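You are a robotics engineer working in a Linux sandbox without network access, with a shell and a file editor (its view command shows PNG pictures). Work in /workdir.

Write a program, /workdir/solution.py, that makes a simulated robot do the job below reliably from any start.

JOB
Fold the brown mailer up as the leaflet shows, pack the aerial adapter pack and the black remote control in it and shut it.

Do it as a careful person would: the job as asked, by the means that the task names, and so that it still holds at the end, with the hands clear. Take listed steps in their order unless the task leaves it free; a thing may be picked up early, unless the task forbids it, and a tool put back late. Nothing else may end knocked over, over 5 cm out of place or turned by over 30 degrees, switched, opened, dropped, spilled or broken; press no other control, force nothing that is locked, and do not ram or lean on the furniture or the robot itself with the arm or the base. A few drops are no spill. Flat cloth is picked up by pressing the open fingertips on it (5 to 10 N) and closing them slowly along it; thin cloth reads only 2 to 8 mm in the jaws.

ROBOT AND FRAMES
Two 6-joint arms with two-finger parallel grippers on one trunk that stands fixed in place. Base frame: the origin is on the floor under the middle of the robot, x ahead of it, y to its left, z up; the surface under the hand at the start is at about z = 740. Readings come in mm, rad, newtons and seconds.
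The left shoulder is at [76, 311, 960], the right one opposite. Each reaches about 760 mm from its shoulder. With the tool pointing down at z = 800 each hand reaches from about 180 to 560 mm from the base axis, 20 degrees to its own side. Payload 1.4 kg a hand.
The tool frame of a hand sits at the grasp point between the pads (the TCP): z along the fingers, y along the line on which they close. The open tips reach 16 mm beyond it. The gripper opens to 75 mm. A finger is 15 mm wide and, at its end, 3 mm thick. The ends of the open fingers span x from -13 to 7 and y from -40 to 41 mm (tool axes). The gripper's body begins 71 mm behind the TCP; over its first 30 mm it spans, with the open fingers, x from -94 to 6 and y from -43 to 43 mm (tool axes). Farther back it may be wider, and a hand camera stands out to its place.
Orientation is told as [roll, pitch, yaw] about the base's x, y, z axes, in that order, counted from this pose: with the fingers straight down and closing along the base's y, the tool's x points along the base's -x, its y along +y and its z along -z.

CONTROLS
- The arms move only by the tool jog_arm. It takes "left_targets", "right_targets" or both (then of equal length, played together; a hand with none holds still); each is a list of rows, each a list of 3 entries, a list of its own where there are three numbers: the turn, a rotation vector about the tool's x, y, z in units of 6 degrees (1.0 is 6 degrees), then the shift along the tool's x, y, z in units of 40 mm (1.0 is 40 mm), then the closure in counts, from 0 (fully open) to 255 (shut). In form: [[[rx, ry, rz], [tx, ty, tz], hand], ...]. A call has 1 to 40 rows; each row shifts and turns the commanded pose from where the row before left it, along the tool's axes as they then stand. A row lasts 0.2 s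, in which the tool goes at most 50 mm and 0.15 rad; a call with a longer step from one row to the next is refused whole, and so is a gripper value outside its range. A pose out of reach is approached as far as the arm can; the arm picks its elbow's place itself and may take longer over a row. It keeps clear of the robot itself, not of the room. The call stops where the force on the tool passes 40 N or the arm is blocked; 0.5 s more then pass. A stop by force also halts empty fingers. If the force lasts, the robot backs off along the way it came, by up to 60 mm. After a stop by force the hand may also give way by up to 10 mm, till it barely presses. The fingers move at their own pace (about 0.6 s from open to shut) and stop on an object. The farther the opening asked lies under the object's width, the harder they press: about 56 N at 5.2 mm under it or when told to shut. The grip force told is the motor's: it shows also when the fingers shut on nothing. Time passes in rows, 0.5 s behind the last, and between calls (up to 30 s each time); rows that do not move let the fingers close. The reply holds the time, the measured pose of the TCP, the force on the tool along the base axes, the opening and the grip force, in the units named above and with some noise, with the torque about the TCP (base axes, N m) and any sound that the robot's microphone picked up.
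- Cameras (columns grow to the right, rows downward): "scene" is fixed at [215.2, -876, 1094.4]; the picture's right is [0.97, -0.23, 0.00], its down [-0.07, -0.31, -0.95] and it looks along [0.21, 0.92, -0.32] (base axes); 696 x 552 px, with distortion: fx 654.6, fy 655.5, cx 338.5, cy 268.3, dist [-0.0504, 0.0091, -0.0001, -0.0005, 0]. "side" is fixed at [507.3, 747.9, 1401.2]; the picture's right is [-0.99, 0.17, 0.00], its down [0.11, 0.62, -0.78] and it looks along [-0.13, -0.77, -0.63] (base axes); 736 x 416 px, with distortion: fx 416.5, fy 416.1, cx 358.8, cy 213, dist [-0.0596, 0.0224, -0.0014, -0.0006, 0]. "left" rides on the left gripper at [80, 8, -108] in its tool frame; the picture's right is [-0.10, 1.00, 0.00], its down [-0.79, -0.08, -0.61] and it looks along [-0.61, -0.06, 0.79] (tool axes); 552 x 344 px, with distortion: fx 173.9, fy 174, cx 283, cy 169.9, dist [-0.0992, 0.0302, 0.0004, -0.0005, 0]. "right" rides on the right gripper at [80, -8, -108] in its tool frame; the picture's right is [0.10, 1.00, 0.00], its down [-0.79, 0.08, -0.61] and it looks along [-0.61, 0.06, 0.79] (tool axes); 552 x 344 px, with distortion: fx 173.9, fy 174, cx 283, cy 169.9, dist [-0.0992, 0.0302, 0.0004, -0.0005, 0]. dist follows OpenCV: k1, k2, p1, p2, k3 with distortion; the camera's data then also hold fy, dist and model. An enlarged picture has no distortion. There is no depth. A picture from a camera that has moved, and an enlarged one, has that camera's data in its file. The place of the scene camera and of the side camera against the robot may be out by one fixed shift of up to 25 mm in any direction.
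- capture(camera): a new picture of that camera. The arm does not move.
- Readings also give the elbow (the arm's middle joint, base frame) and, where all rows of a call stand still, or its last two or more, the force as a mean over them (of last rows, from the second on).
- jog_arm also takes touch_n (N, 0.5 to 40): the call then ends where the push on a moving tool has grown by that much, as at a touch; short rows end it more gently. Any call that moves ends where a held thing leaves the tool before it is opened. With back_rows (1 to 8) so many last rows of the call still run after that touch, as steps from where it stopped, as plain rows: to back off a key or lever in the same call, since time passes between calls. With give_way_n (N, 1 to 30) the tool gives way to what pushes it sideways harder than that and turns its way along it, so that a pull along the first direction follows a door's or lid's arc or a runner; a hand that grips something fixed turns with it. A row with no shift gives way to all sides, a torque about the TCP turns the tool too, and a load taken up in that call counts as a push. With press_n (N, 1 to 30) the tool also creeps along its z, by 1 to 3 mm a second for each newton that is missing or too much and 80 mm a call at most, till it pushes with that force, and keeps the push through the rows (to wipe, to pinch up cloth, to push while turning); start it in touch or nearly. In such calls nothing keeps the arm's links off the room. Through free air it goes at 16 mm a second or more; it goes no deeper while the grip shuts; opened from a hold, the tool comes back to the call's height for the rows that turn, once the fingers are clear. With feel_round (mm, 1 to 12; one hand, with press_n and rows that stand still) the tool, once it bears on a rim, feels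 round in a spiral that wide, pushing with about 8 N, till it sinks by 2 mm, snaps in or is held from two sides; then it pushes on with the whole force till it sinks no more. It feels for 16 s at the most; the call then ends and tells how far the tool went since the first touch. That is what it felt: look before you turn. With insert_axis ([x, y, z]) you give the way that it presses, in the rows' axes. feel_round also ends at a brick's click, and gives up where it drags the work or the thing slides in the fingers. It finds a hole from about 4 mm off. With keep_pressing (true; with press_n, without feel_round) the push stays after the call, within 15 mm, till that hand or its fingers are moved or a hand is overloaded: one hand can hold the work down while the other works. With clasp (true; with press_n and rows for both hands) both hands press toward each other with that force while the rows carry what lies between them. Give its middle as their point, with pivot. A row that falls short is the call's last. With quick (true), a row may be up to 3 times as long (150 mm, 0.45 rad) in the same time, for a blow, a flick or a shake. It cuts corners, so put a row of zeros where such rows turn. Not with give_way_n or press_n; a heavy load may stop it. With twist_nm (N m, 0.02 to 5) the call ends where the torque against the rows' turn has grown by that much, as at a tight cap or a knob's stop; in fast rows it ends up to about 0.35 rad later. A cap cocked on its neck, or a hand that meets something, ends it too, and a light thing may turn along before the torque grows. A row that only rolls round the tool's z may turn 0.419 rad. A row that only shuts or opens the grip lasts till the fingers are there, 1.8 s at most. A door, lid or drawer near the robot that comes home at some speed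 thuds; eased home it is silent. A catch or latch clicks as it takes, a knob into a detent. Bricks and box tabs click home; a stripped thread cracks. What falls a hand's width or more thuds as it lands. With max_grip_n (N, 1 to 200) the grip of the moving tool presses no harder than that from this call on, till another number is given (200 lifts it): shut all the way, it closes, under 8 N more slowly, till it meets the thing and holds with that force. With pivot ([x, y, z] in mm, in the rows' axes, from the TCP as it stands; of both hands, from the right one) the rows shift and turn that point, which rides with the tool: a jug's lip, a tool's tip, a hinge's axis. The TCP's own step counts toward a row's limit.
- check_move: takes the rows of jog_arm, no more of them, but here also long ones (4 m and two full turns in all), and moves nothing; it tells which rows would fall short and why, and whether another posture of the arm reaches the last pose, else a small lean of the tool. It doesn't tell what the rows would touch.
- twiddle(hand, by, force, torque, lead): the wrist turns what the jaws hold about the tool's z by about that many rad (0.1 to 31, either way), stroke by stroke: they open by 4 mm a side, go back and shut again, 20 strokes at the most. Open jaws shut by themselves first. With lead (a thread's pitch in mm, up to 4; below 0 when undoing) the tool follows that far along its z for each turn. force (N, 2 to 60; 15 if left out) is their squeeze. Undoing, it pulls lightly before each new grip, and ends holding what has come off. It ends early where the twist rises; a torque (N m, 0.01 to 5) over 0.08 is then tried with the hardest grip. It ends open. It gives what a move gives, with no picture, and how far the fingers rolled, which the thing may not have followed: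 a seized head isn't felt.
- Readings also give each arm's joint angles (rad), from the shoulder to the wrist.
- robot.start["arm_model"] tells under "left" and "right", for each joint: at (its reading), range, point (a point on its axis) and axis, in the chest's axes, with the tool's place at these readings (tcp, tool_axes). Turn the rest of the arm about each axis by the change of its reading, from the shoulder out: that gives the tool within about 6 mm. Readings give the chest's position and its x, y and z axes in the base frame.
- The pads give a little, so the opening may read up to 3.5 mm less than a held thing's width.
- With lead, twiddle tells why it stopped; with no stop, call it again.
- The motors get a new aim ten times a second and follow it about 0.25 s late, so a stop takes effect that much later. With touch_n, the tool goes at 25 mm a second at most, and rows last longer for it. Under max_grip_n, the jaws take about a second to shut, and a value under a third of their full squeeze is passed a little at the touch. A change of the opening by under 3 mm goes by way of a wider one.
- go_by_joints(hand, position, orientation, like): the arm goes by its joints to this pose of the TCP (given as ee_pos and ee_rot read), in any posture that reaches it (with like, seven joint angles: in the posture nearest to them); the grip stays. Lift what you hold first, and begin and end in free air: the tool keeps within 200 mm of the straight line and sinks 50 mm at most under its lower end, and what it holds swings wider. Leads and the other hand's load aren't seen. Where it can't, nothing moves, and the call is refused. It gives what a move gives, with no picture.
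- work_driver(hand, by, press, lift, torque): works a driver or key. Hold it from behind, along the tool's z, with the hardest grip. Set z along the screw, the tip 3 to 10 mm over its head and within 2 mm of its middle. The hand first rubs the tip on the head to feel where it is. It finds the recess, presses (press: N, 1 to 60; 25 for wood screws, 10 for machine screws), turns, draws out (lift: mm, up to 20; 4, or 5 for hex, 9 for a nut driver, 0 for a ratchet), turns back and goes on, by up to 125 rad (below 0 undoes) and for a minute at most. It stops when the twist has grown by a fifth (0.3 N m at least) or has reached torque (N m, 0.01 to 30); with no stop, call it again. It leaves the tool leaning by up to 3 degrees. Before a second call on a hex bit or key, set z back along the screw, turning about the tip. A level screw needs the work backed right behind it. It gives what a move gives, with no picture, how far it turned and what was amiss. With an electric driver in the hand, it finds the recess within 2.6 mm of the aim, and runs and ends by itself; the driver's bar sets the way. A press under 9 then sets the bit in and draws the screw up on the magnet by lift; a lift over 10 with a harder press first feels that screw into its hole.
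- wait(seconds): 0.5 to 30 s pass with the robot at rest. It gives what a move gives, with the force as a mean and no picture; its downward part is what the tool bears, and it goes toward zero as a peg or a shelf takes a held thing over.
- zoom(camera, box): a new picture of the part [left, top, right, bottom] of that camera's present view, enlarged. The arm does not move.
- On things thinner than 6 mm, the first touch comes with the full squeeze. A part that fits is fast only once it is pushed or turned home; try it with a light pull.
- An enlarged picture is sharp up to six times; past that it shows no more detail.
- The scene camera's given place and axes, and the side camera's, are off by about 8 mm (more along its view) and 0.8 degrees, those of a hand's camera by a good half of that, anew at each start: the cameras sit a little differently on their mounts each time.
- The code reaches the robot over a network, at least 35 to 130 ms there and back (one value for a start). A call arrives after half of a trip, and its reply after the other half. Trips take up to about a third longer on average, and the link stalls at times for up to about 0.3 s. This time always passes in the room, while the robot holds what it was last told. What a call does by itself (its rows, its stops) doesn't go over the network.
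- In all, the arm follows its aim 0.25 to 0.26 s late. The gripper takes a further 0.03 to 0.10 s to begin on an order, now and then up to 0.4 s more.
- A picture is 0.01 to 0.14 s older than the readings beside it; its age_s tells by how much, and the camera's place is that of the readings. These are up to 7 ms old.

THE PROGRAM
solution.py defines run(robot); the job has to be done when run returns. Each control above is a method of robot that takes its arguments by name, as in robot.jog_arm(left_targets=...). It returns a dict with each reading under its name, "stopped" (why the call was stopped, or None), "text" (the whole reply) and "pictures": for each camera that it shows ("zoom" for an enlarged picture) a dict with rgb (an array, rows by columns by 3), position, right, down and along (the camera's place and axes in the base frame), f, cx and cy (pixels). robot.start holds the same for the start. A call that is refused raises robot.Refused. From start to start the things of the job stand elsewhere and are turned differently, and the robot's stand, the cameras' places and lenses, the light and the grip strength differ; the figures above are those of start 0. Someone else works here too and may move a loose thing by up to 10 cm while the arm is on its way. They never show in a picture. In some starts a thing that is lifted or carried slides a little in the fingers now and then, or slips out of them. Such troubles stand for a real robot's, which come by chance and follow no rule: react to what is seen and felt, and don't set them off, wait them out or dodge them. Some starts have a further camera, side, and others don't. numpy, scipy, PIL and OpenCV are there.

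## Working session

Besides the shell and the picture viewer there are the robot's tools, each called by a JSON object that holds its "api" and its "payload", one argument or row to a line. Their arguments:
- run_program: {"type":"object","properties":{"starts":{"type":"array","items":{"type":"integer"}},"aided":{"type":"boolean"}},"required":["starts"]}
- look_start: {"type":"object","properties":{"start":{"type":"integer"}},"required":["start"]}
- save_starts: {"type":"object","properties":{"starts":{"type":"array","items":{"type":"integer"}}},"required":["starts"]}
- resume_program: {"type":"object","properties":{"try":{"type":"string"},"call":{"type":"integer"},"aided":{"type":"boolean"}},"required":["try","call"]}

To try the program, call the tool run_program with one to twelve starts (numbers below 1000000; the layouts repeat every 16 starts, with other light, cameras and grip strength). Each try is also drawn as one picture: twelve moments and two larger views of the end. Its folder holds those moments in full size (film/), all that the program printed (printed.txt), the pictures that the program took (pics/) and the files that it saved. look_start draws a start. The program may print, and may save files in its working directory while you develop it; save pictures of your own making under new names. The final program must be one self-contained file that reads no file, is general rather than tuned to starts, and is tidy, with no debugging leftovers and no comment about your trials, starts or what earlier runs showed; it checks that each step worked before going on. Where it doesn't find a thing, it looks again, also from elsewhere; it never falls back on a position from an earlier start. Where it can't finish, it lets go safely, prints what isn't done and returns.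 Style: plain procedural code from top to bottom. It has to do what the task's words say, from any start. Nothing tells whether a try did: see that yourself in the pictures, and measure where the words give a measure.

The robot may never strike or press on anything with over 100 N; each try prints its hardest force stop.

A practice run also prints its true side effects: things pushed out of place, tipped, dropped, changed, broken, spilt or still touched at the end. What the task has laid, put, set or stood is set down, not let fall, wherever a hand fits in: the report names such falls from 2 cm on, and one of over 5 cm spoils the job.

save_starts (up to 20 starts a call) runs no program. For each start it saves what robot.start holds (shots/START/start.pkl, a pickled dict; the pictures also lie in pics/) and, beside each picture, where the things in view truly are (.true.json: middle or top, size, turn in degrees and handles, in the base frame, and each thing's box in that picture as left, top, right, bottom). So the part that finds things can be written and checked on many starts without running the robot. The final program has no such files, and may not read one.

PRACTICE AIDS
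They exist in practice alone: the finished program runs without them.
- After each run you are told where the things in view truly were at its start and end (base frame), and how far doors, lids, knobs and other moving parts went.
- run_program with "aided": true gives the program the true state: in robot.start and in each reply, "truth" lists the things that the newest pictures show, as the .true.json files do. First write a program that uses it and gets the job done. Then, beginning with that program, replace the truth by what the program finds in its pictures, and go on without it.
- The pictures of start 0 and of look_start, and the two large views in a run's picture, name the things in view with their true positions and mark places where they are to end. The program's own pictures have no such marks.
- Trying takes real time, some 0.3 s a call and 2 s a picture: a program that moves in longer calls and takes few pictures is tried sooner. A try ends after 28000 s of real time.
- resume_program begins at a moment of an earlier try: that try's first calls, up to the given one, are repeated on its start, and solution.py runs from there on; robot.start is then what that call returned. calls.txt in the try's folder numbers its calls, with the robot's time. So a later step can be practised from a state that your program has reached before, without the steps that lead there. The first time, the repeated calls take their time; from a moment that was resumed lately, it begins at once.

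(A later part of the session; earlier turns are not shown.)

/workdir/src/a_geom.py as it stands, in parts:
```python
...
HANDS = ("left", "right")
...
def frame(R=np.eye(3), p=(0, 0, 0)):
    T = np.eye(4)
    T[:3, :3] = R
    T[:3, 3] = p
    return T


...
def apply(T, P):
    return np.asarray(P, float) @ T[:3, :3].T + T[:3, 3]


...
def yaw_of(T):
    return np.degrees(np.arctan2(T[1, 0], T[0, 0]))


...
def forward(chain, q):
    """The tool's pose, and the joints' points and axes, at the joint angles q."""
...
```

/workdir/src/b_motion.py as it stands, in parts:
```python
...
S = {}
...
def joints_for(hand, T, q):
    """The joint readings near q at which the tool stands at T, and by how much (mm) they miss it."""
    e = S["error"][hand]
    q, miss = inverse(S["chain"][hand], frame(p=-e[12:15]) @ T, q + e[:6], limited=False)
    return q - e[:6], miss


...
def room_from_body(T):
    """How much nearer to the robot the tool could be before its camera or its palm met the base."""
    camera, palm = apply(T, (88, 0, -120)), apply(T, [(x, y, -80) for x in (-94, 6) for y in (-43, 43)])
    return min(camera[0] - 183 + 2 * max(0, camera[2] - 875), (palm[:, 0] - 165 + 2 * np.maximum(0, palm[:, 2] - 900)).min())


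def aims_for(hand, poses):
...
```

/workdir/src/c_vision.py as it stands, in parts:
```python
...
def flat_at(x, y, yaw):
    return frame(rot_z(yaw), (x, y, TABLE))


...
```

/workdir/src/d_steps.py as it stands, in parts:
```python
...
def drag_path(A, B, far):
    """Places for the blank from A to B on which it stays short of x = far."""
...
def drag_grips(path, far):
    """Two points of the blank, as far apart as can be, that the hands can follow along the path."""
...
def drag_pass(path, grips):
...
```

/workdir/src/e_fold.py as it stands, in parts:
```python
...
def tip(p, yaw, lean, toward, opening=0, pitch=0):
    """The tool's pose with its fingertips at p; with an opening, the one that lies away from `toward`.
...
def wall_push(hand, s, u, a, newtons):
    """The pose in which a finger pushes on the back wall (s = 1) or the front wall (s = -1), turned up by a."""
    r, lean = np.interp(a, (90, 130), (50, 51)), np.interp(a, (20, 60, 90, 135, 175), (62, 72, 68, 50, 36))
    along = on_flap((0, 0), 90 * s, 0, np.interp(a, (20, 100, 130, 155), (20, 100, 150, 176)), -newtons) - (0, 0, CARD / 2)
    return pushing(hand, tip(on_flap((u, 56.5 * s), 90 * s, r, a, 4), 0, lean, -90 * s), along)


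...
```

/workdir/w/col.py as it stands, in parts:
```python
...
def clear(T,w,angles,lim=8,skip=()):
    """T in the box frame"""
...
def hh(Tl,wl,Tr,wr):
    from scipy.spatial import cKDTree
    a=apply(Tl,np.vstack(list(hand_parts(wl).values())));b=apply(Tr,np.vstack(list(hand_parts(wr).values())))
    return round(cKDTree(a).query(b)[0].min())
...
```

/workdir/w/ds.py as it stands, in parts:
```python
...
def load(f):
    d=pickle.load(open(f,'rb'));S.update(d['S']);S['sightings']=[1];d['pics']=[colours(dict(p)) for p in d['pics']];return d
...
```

View /workdir/w/m.png

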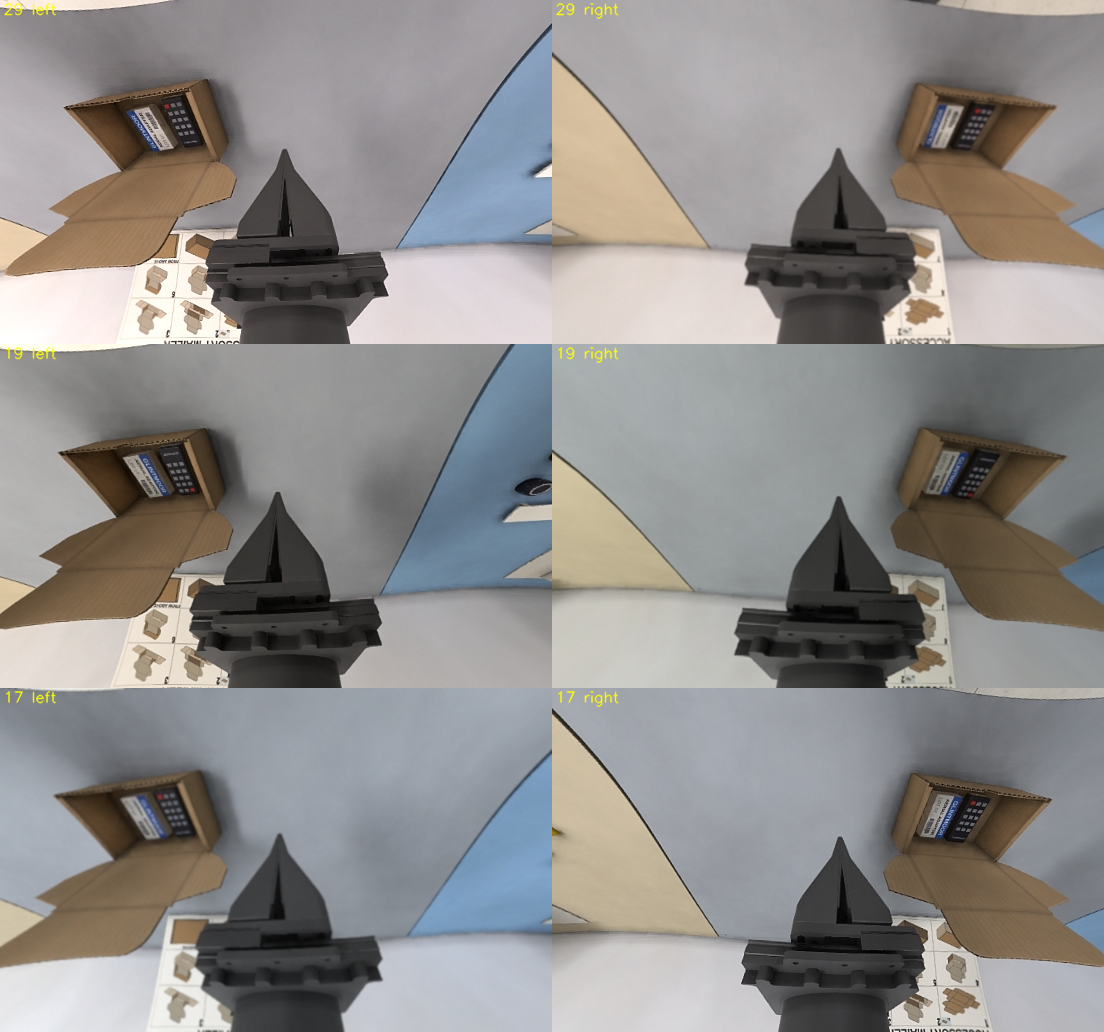

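```bash
cd /workdir && sed -n '20,80p' w/col.py; cat w/mock.py | head -90; diff <(sed -n '/^def fold_front_wall/,/^def pinch/p' src/e_fold.py) <(sed -n '/^def fold_front_wall/,/^def carry/p' src_bak_082/e_fold.py)
```

```text
    a=np.radians(np.arange(0,360,15))
    P['cyl']=np.array([(-44+31*np.cos(t),31*np.sin(t),z) for t in a for z in range(-195,-91,8)])
    P['cam']=np.vstack([boxpts((68,106),(-22,22),(-138,-102)),boxpts((-14,70),(-6,6),(-128,-114))])
    return P
def seg_dist(poly,P):
    A=np.array(poly,float);B=np.roll(A,-1,0);d=B-A
    t=np.clip(((P[:,None]-A)*d).sum(-1)/(d*d).sum(-1),0,1)
    return np.linalg.norm(P[:,None]-A-t[...,None]*d,axis=-1).min(1)
def clear(T,w,angles,lim=8,skip=()):
    """T in the box frame"""
    F=panel_frames(angles);out={}
    for pn,pts in hand_parts(w).items():
        W=apply(T,pts)
        if W[:,2].min()<lim and 'table' not in skip: out[pn+'/table']=round(W[:,2].min(),1)
        for n,(_,_,_,poly) in PANELS.items():
            if n in skip: continue
            L=apply(inv(F[n]),W);h=np.abs(L[:,2]-1.5)-1.5;m=h<lim
            if not m.any(): continue
            L=L[m];h=h[m];ins=in_polygon(poly,L[:,:2]);e=seg_dist(poly,L[:,:2])
            d=np.where(ins,h,np.hypot(np.maximum(h,0),e))
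            pen=ins&(h<1.5)
            v=-e[pen].max() if pen.any() and (L[ins,2].min()<0 and L[ins,2].max()>3) else d.min()
            if v<lim: out[pn+'/'+n]=round(float(v),1)
    return out
def hh(Tl,wl,Tr,wr):
    from scipy.spatial import cKDTree
    a=apply(Tl,np.vstack(list(hand_parts(wl).values())));b=apply(Tr,np.vstack(list(hand_parts(wr).values())))
    return round(cKDTree(a).query(b)[0].min())
def tp(p,yaw=0,lean=0,toward=0,pt=(0,0,16)):
    T=tool([0,0,0],yaw,lean,toward); T[:3,3]=np.array(p,float)-T[:3,:3]@np.array(pt,float)
    return T
def reach(hand,T,x0s=(310,360,420),y0=0):
    o=[]
    for x0 in x0s:
        W=frame(rot_z(-90),[x0,y0,740])@T;ch=S['chain'][hand];best=None
        for q6 in (0,1.5,-1.5):
            q=S['q'][hand].copy();q[5]=q6;q[0]=np.arctan2(W[1,3]-ch['point'][0][1],W[0,3]-76);q[4]=np.pi/2
            q,m=inverse(ch,W,q)
            mar=np.degrees(np.minimum(q-ch['range'][:,0],ch['range'][:,1]-q))
            if best is None or (round(m,1),-mar.min())<best[0]: best=((round(m,1),-mar.min()),mar.argmin()+1)
        pts=apply(W,np.vstack(list(hand_parts(0).values())))
        o.append(f"{x0}:"+(f"miss{best[0][0]:.0f}" if best[0][0]>.5 else f"{-best[0][1]:.0f}")+f"(j{best[1]}) x{pts[:,0].min():.0f}..{pts[:,0].max():.0f}")
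    return ' '.join(o)
def draw(items,angles,views=((0,0),(90,0),(0,90),(35,30)),sc=1.1,size=460):
    F=panel_frames(angles);ims=[]
    for az,el in views:
        a,e=np.radians([az,el]);r=vec(np.cos(a),np.sin(a),0);f=vec(-np.sin(a)*np.cos(e),np.cos(a)*np.cos(e),-np.sin(e));up=np.cross(r,f)
        pj=lambda P:np.c_[size/2+sc*P@r,size*(.8-.3*np.sin(e))-sc*P@up].astype(np.int32)
        im=np.full((size,size,3),255,'u1')
        for T,w in items:
            for n,p in hand_parts(w).items():
                ov=im.copy();cv2.fillConvexPoly(ov,cv2.convexHull(pj(apply(T,p if n!='cam' else p[p[:,0]>67]))),(120,120,120) if n[0]!='f' else (200,80,0));im=cv2.addWeighted(im,.55,ov,.45,0)
        for n,(_,_,_,poly) in PANELS.items():
            cv2.polylines(im,[pj(apply(F[n],np.c_[poly,np.full(len(poly),1.5)]))],True,(0,60,200),1,cv2.LINE_AA)
        ims.append(im)
    return np.hstack(ims)
def solve(hand,W):
    ch=S['chain'][hand];best=None
    for q6 in (0,1.5,-1.5):
        q=S['q'][hand].copy();q[5]=q6;q[0]=np.arctan2(W[1,3]-ch['point'][0][1],W[0,3]-76);q[4]=np.pi/2
        q,m=inverse(ch,W,q)
# offline dry run: kinematics + clearance to panels (S['angles']).  usage: exec after col.py
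from scipy.spatial import cKDTree
PGRID={}
for n_,(_,_,_,poly_) in PANELS.items():
    P_=np.array(poly_);g_=np.stack(np.meshgrid(np.arange(P_[:,0].min(),P_[:,0].max(),5),np.arange(P_[:,1].min(),P_[:,1].max(),5)),-1).reshape(-1,2)
    g_=np.vstack([g_[in_polygon(poly_,g_)],outline_points(poly_,4)[0]]);PGRID[n_]=np.c_[g_,np.full(len(g_),1.5)]
TREES={}
def ptree():
    a=S.get('angles',{});k=tuple(sorted(a.items()))
    if k not in TREES:
        F=panel_frames(a);TREES[k]=(cKDTree(np.vstack([apply(F[n],g) for n,g in PGRID.items()])),np.concatenate([[n]*len(g) for n,g in PGRID.items()]))
    return TREES[k]
real_pressing=pressing;FF=True
def pressing(hand,T,*a): return real_pressing(hand,T,*a) if FF else T
class Mock:
    class Refused(Exception): pass
    def __init__(s,start):
        s.start=start;s.r=dict(start);s.t=0;s.rows=0
        s.ch={h:arm_chain(start,h) for h in HANDS};s.T={h:read_pose(start,h) for h in HANDS};s.q={h:read_joints(start,h) for h in HANDS};s.w={h:75. for h in HANDS}
        s.pts={};s.worst={};s.trace=[];s.hold={};s.near={}
    def parts(s,h):
        w=round(s.w[h]/5)*5
        if w not in s.pts:
            P=hand_parts(w);P['fin']=np.vstack([P.pop('f+'),P.pop('f-')]);P['tip']=P['fin'][P['fin'][:,2]>-15];P['fin']=P['fin'][P['fin'][:,2]<=-15]
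            b=P['body'];P['body']=b[(np.abs(b[:,1])>42)|(b[:,0]<-93)|(b[:,0]>5)|(b[:,2]>-72)]
            st={'fin':7,'tip':3,'body':4,'cyl':3,'cam':4}
            s.pts[w]=(np.vstack([p[::st[k]] for k,p in P.items()]),np.concatenate([[k]*len(p[::st[k]]) for k,p in P.items()]))
        return s.pts[w]
    def P(s,h): return apply(s.T[h],s.parts(h)[0])
    def low(s,k,v):
        s.worst[k]=min(s.worst.get(k,1e9),round(float(v)))
    def jog_arm(s,left_targets=None,right_targets=None,**o):
        R={h:r for h,r in (('left',left_targets),('right',right_targets)) if r}
        n={len(r) for r in R.values()};assert len(n)==1 and max(n)<=40
        for i in range(max(n)):
            for h,r in R.items():
                rv,t,g=r[i];rv=np.radians(6)*np.array(rv);t=40*np.array(t)
                assert np.linalg.norm(t)<=50.01 and np.linalg.norm(rv)<=0.1501,(h,t,rv)
                s.T[h]=s.T[h]@frame(rot(rv),t);s.w[h]=max(s.hold.get(h,0),75*(1-g/255))
                s.q[h],m=inverse(s.ch[h],s.T[h],s.q[h]);s.low('miss',-m)
                mar=np.degrees(np.minimum(s.q[h]-s.ch[h]['range'][:,0],s.ch[h]['range'][:,1]-s.q[h]));s.low(f'j{h[0]}{mar.argmin()+1}',mar.min())
                P=s.P(h);J=forward(s.ch[h],s.q[h])[1]
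                s.low('minx',min(P[:,0].min(),J[3:5,0].min()))
                lf=np.abs(P[:,1])<230
                if lf.any(): s.low('-maxx',-(P[lf,0]-np.minimum(P[lf,2]-740,250)*.5).max())
                c=apply(s.T[h],(88,0,-120));s.low('cam',max(c[0]-180,c[2]-860));s.low('j5x',J[4,0])
                if not FF:
                    names=s.parts(h)[1];s.low('bodyz',P[(names!='tip'),2].min()-740)
                    tr,pn=ptree();iB=inv(S['box']);d,k=tr.query(apply(iB,P),distance_upper_bound=25)
                    A=np.vstack([np.linspace(J[i],J[i+1],8) for i in (2,3,4)]);da,ka=tr.query(apply(iB,A),distance_upper_bound=70)
                    for dd,kk,nn in ((d-1.5,k,names),(da-43,ka,np.array(['arm']*len(A)))):
                        for j in np.flatnonzero(dd<25):
                            key=f'{h[0]}.{nn[j]}/{pn[kk[j]]}';s.near[key]=min(s.near.get(key,99),round(dd[j]))
            if np.linalg.norm(s.T['left'][:3,3]-s.T['right'][:3,3])<400: s.low('gap',cKDTree(s.P('left')).query(s.P('right'))[0].min())
            s.t+=.2;s.trace.append({h:(s.T[h].copy(),s.w[h]) for h in HANDS})
        s.t+=.6
        return s.reply()
    def wait(s,seconds): s.t+=seconds;return s.reply()
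    def reply(s):
        r=dict(s.r,stopped=None,time_s=s.t,text='')
        for h in HANDS:
            r[h+'_ee_pos']=s.T[h][:3,3].copy();r[h+'_ee_rot']=Rotation.from_matrix(s.T[h][:3,:3]@DOWN).as_euler('xyz')
            q=np.zeros(7);q[JOINTS]=s.q[h];r[h+'_joint angles']=q;r[h+'_width']=s.w[h]
        return r
    def capture(s,camera): return {'pictures':{camera:s.start['pictures'][camera]}}
def mock(n=15):
    m=Mock(pickle.load(open(f'/workdir/shots/{n}/start.pkl','rb')));begin(m);S['box']=t_box({'truth':things(n)})[0];S['places']=[vec(*S['box'][:2,3],yaw_of(S['box']))];return m
QUIET=False;LIM=18
def note(t,want=None):
    m=S['robot']
    lim=dict(miss=0,cam=20,j5x=215,minx=160,bodyz=10,gap=45)
    o=[f'{k}={v}' for k,v in sorted(m.worst.items()) if v<lim.get(k,12 if k[0]=='j' else -560)]
    flat=('floor','outer','top','inner')
    o+=[f'{k}={v}' for k,v in sorted(m.near.items()) if v<(LIM if not('tip/' in k or 'fin/' in k) else 10) and not('tip/floor' in k)]
    if o and not QUIET: print('  ',t,f't={m.t:.0f}',*o)
    m.worst={};m.near={}
def say(*a): print(*a)
def snap(*a,**k): pass
def mark(n): pass
def look(h): return None
def things(n):
    import json
    return [t for f in glob.glob(f'/workdir/shots/{n}/pics/*.true.json') for t in json.load(open(f))['things']]
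5c5
<     over = [tip((0, 200, 150), 0, 30, -90), tip((0, 160, 250), 0, 42, 0), tip((0, 20, 250), 0, 42, 0), tilting(0, 20)]
---
>     over = [tip((0, 200, 150), 0, 30, -90)] + [tip((0, v, w), 0, 35, 0) for v, w in ((160, 250), (20, 250), (20, 205))]
15,16c15,16
<     over = [tip((-50, 10, 90), 0, 15, 0), tip((0, 0, 190), 0, 35, 0), tip((0, 0, 255), 0, 42, 0), tip((0, 180, 255), 0, 42, 0)]
<     must(move({holder: hold[1::-1] + over + [own_side(holder, 330, 300, 960)]}, mm=30)); note("lifted")
---
>     over = [tip((-40, 5, 90), 0, 15, 0)] + [tip((0, v, w), 0, 35, 0) for v, w in ((-5, 190), (0, 260), (180, 260))]
>     must(move({holder: hold[1::-1] + [tip((-50, 10, 90), 0, 15, 0)]}, mm=30)); note("lifted")
17a18
>     must(move({holder: over + [own_side(holder, 330, 300, 960)], folder: [tip((52, -170, 70), 0, 55, 90)]}, mm=30))
20c21
< def pinch(hand, poses, opening):
---
> def carry(hand, goal, fin):
```

```bash
cd /workdir && cat src/a_geom.py | sed -n '60,186p'; tail -8 runs/084_start20/calls.txt | cut -c1-250; grep -h "other arm" runs/0[678]*/log.txt | grep stop | cut -c1-120 | sort | uniq -c | head
```

```text
    return frame(rot(x[3:6]), x[:3])


def blend(A, B, t):
    R = A[:3, :3] @ rot(t * rotvec(A[:3, :3].T @ B[:3, :3]))
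    return frame(R, A[:3, 3] + t * (B[:3, 3] - A[:3, 3]))


def gap(A, B):
    return np.linalg.norm(A[:3, 3] - B[:3, 3]), np.linalg.norm(rotvec(A[:3, :3].T @ B[:3, :3]))


def yaw_of(T):
    return np.degrees(np.arctan2(T[1, 0], T[0, 0]))


def wrap(deg):
    return (deg + 180.0) % 360.0 - 180.0


# ---------------------------------------------------------------- the mailer
# Its frame: u along the floor's long side, v from the front wall to the lid, w up from the table.

CARD = 3.0


def mirrored(half):
    return half + [(-u, v) for u, v in half[::-1]]


def make_panels():
    """name: (parent, a point on the crease, the crease's axis, outline in the flat blank)"""
    notch = [(11.2, -119.4), (9.7, -113.8), (5.6, -109.7), (0.1, -108.4)]
    tuck = [(77.2, 229), (77.2, 263.5), (75.2, 272.4), (70.3, 279.2), (63.3, 283.7), (55, 285.3)]
    panels = {
        "floor": (None, None, None, mirrored([(93.3, -56.5), (93.3, 56.5)])),
        "front": ("floor", (0, -56.5), (-1, 0), mirrored([(90.2, -56.5), (90.2, -119.4)] + notch)),
        "back": ("floor", (0, 56.5), (1, 0), mirrored([(90.2, 56.5), (90.2, 119.4)])),
        "lid": ("back", (0, 119.4), (1, 0), mirrored([(82, 119.4), (82, 229)])),
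        "tuck": ("lid", (0, 229), (1, 0), mirrored(tuck)),
    }
    ear = [(90.2, 59.8), (138.7, 59.8), (142.3, 63.6), (142.3, 101.6), (117.7, 115.3), (90.2, 117.2)]
    outer = [(93.3, 56.3), (99.3, 57.8), (156.3, 57.8)]
    inner = [(163.2, 53.6), (223.5, 50.7), (223.5, 40.6), (226.5, 38.6), (226.5, 20.8), (223.5, 18.8)]
    wing = [(82, 122), (90.2, 123.2), (100, 127.4), (109.2, 134.2), (117.8, 143), (135.2, 168.2),
            (135.2, 203), (82, 222)]
    for s, tag in ((1, "+"), (-1, "-")):
        def side(points):
            return [(s * u, v) for u, v in points]

        def both(points):
            return side(points + [(u, -v) for u, v in points[::-1]])
        axis = (0, -s)
        panels["front ear" + tag] = ("front", (s * 90.0, 0), axis, side([(u, -v) for u, v in ear]))
        panels["back ear" + tag] = ("back", (s * 90.0, 0), axis, side(ear))
        panels["outer" + tag] = ("floor", (s * 93.3, 0), axis, both(outer))
        panels["top" + tag] = ("outer" + tag, (s * 156.3, 0), axis, both([(156.3, 53.8), (163.2, 53.6)]))
        panels["inner" + tag] = ("top" + tag, (s * 163.2, 0), axis, both(inner))
        panels["wing" + tag] = ("lid", (s * 82.0, 0), axis, side(wing))
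    return panels


PANELS = make_panels()
SLOTS = [[(s * 84.6, t * 18.0), (s * 89.2, t * 18.0), (s * 89.2, t * 41.7), (s * 84.6, t * 41.7)]
         for s in (1, -1) for t in (1, -1)]


def panel_frames(angles):
    """Where each panel is, in the mailer's frame, with the creases at these angles (degrees)."""
    out = {}
    for name, (parent, point, axis, _) in PANELS.items():
        if parent is None:
            out[name] = np.eye(4)
        else:
            hinge = turn_about(vec(*point, CARD / 2), vec(*axis, 0), np.radians(angles.get(name, 0.0)))
            out[name] = out[parent] @ hinge
    return out


# ---------------------------------------------------------------- the arms

JOINTS = [0, 1, 3, 4, 5, 6]


def arm_chain(start, hand):
    m = start["arm_model"][hand]
    chest = vec(0, 0, 960.0)
    return {"at": np.array(m["at"])[JOINTS], "range": np.array(m["range"])[JOINTS],
            "point": np.array(m["point"])[JOINTS] + chest,
            "axis": np.array([unit(m["axis"][j]) for j in JOINTS]),
            "tool": frame(Rotation.from_matrix(np.array(m["tool_axes"]).T).as_matrix(), m["tcp"] + chest)}


def forward(chain, q):
    """The tool's pose, and the joints' points and axes, at the joint angles q."""
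    T = np.eye(4)
    points, axes = [], []
    for j in range(6):
        points.append(T[:3, :3] @ chain["point"][j] + T[:3, 3])
        axes.append(T[:3, :3] @ chain["axis"][j])
        T = T @ turn_about(chain["point"][j], chain["axis"][j], q[j] - chain["at"][j])
    return T @ chain["tool"], np.array(points), np.array(axes)


def inverse(chain, goal, q, limited=True):
    """Joint angles near q for the pose, and by how much (mm) they miss it."""
    q = np.array(q, float)
    for _ in range(60):
        T, points, axes = forward(chain, q)
        e = np.r_[goal[:3, 3] - T[:3, 3], 200 * rotvec(goal[:3, :3] @ T[:3, :3].T)]
        if np.linalg.norm(e) < 0.02:
            break
        J = np.vstack([np.cross(axes, T[:3, 3] - points).T, 200 * axes.T])
        step = np.linalg.solve(J.T @ J + 20 * np.eye(6), J.T @ e)
        q += step * min(1.0, 0.4 / np.abs(step).max())
        if limited:
            q = np.clip(q, chain["range"][:, 0], chain["range"][:, 1])
    return q, np.linalg.norm(e)


def read_pose(reply, hand):
    R = Rotation.from_euler("xyz", reply[hand + "_ee_rot"]).as_matrix() @ DOWN
    return frame(R, reply[hand + "_ee_pos"])


def read_joints(reply, hand):
    return np.array(reply[hand + "_joint angles"])[JOINTS]
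78 169.5 s go_by_joints
79 170.4 s go_by_joints
80 171.8 s jog_arm
81 173.5 s jog_arm
82 175.8 s jog_arm
83 177.2 s jog_arm
84 178.9 s jog_arm
85 182.4 s jog_arm
      1    stop: row 10 (row 10: the arm would meet the other arm; short by 4.0 mm and 0.017 rad)
      1    stop: row 10 (row 10: the arm would meet the other arm; short by 9.0 mm and 0.035 rad)
      1    stop: row 11 (row 11: the arm would meet the other arm; short by 6.0 mm and 0.017 rad)
      1    stop: row 11 (row 11: the arm would meet the other arm; short by 6.0 mm and 0.035 rad)
      1    stop: row 13 (row 13: the arm would meet the other arm; short by 13.0 mm and 0.017 rad) clicks 0
```

```bash
cd /workdir && cat w/t20.py; cat > w/v6.py <<'E'
exec(open('/workdir/w/col.py').read())
d,n,start=pickle.load(open('/workdir/runs/084_start20/mark_end.pkl','rb'))
S.clear();S.update(d)
print({k:v for k,v in start['arm_model']['left'].items() if k in('point',)})
d2=pickle.load(open('/workdir/runs/084_start20/mark_fold_back.pkl','rb'))[0]
S.update(d2);S['box']=S['box']@frame(p=(0,10,0))
def links(h,T):
    q=joints_for(h,T,S['usual'][h])[0];A,J,_=forward(S['chain'][h],q);return A,J,q
A,J,q=links('left',wall_push('left',-1,52,136,8));print(J.round(),A[:3,3].round(),apply(A,(88,0,-120)).round())
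for p,l in (((0,0,190),35),((0,0,210),38),((0,0,255),42),((0,20,205),35),((0,20,250),42)):
    B,K,q=links('right',tip(p,0,l,0));print(p,K.round().tolist(),apply(B,(88,0,-120)).round())
    a=np.vstack([np.linspace(J[i],J[i+1],12) for i in range(5)]+[np.linspace(J[5],A[:3,3],12)]);b=np.vstack([np.linspace(K[i],K[i+1],12) for i in range(5)]+[np.linspace(K[5],B[:3,3],12)])
    D=np.linalg.norm(a[:,None]-b[None],axis=-1);i,j=np.unravel_index(D.argmin(),D.shape);print('  min',D.min().round(),i/12,j/12, hh(A,0,B,0))
E
python3 w/v6.py
```

```text
exec(open('/workdir/w/col.py').read());exec(open('/workdir/w/mock.py').read())
FF=False
import os
def truth_of(n,name):
    t=[t for t in things(n) if t['name']==name][0]
    return flat_at(*t['centre'][:2],t['yaw']+90*(t['size'][1]>t['size'][0]))
def seen_thing(*a): pass
def stage(n): pass
def dump(*a): pass
def glance(n): pass
def relocate(d=None): both_look(385,215,925,opening=0);note('look');return {**{k:90 for k in PANELS},'lid':90*('tuck' in (d or {}))},[]
def packed(*a): return True
def follow_blank(): both_look(350,140,900)
def say(*a): pass
def spot_thing(pics,name,near=None): return S['things'].get(name,truth_of(N,name))
def survey():
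    for p in SURVEY+GAUGING: both_look(*p)
    S['robot'].near={};S['robot'].worst={}
    return [1]
def leaflet_foot(p): return float(os.environ.get('FOOT',650))
def search_mailer(p,B,*a): return B,{}
def sight_blank(p): return 1
j0=jaws
def jaws(hand,opening,rows=2,**o):
    m=S['robot']
    if o.get('max_grip_n')==30: m.hold[hand]=44 if hand=='right' else 39
    if o.get('max_grip_n')==200: m.hold[hand]=0
    w=j0(hand,opening,rows,**o)
    return w if o or opening else 6
for N in map(int,sys.argv[2:]):
    m=mock(N);print('start',N)
    try:
        lay_out()
        if sys.argv[1]=='all': [st() for _,st in STEPS[1:]]
    except Trouble as e: print('TROUBLE',e)
    print('t',m.t)
{'point': [[60.0, 300.0, -40.9], [76.0, 312.1, 0.0], [76.0, 312.1, 0.0], [90.5, 323.0, 263.4], [291.4, 475.2, 253.0], [323.2, 499.3, 179.3], [291.7, 475.8, 143.7]]}
[[  60.  300.  919.]
 [  80.  297.  960.]
 [ 282.  262. 1126.]
 [ 463.  231.  953.]
 [ 513.  223.  886.]
 [ 474.  204.  856.]] [429. 111. 764.] [343. 205. 841.]
(0, 0, 190) [[60.0, -300.0, 919.0], [71.0, -283.0, 960.0], [159.0, -153.0, 1172.0], [301.0, 55.0, 1174.0], [337.0, 108.0, 1120.0], [337.0, 77.0, 1077.0]] [238.  86. 990.]
  min 151.0 2.25 3.9166666666666665 105
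(0, 0, 210) [[60.0, -300.0, 919.0], [71.0, -283.0, 960.0], [153.0, -157.0, 1177.0], [291.0, 53.0, 1190.0], [327.0, 108.0, 1137.0], [329.0, 77.0, 1095.0]] [ 235.   86. 1002.]
  min 155.0 2.1666666666666665 3.9166666666666665 120
(0, 0, 255) [[60.0, -300.0, 919.0], [71.0, -283.0, 960.0], [147.0, -159.0, 1180.0], [278.0, 51.0, 1228.0], [314.0, 108.0, 1178.0], [319.0, 77.0, 1135.0]] [ 231.   86. 1037.]
  min 166.0 1.9166666666666667 3.9166666666666665 157
(0, 20, 205) [[60.0, -300.0, 919.0], [72.0, -284.0, 960.0], [153.0, -170.0, 1184.0], [299.0, 35.0, 1189.0], [337.0, 88.0, 1136.0], [337.0, 57.0, 1092.0]] [ 237.   66. 1005.]
  min 175.0 2.1666666666666665 3.9166666666666665 129
(0, 20, 250) [[60.0, -300.0, 919.0], [71.0, -283.0, 960.0], [140.0, -179.0, 1193.0], [277.0, 31.0, 1223.0], [314.0, 88.0, 1174.0], [319.0, 57.0, 1131.0]] [ 231.   66. 1032.]
  min 184.0 2.0833333333333335 3.9166666666666665 163
```

```bash
cd /workdir && tail -16 runs/084_start25/calls.txt | tr '\n' ';'; cat > w/v7.py <<'E'
exec(open('/workdir/w/col.py').read())
d,n,start=pickle.load(open('/workdir/runs/084_start25/mark_end.pkl','rb'))
S.clear();S.update(d)
print(S['flip'],S['foot'],S['box'][:2,3],yaw_of(S['box']))
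goal=flat_at(min(400, S["foot"] - 242), -83, 0);far=S['foot']-20
path=drag_path(S['box'],goal,far);grips=drag_grips(path,far);print(grips)
for h in HANDS: S['q'][h]=S['usual'][h]
def move(p,**k):
    if len(p['left'])<3: return
    for h in p:
        print(h,[apply(T,(0,0,16)).round().astype(int).tolist() for T in p[h]])
        A=aims_for(h,p[h]);print(' room',[round(room_from_body(T)) for T in A])
drag_pass(path,grips)
print(np.degrees(S['error']['left'][:6]).round(1),S['error']['left'][12:])
E
python3 w/v7.py; ls runs/084_start25/film | tr '\n' ' '
```

```text
41 64.9 s jog_arm;42 65.0 s capture;43 65.1 s capture;44 67.2 s jog_arm;45 73.8 s jog_arm;46 74.6 s go_by_joints;47 75.5 s go_by_joints;48 75.5 s zoom;49 76.3 s go_by_joints;50 77.2 s go_by_joints;51 78.5 s jog_arm;52 80.2 s jog_arm;53 82.0 s jog_arm;54 83.4 s jog_arm;55 85.0 s jog_arm;56 87.2 s jog_arm;1 628.0 [ 336.8 -102.5] -42.96343429664695
{'left': array([-60., 255.,   0.]), 'right': array([ 90., -90.,   0.])}
left [[467, 125, 753], [467, 125, 743], [440, 150, 697], [382, 178, 696], [370, 184, 699], [357, 189, 702], [344, 193, 705], [331, 196, 708], [318, 198, 711], [306, 200, 714], [293, 201, 717], [281, 202, 719], [269, 202, 722], [258, 201, 724], [245, 200, 726], [232, 198, 728], [232, 198, 728], [322, 172, 743], [322, 172, 773]]
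 room [205, 194, 178, 150, 139, 127, 114, 102, 90, 77, 65, 53, 41, 29, 17, 6, 6, 50, 101]
right [[341, -230, 753], [341, -230, 743], [341, -245, 718], [418, -242, 733], [428, -239, 732], [437, -235, 731], [446, -231, 730], [455, -225, 728], [464, -220, 727], [473, -213, 725], [481, -206, 723], [489, -198, 722], [496, -190, 720], [503, -181, 717], [501, -167, 715], [507, -159, 713], [507, -159, 713], [472, -173, 743], [472, -173, 773]]
 room [108, 88, 76, 121, 131, 141, 151, 161, 171, 180, 190, 199, 208, 216, 218, 225, 225, 215, 275]
[ 0.  -0.4  0.8  1.1  1.5 -2.4] [  6.5 -11.1   0.8]
00_0s.png 01_8s.png 02_16s.png 03_33s.png 04_39s.png 05_46s.png 06_52s.png 07_58s.png 08_65s.png 09_80s.png 10_87s.png 11_87s.png 
```

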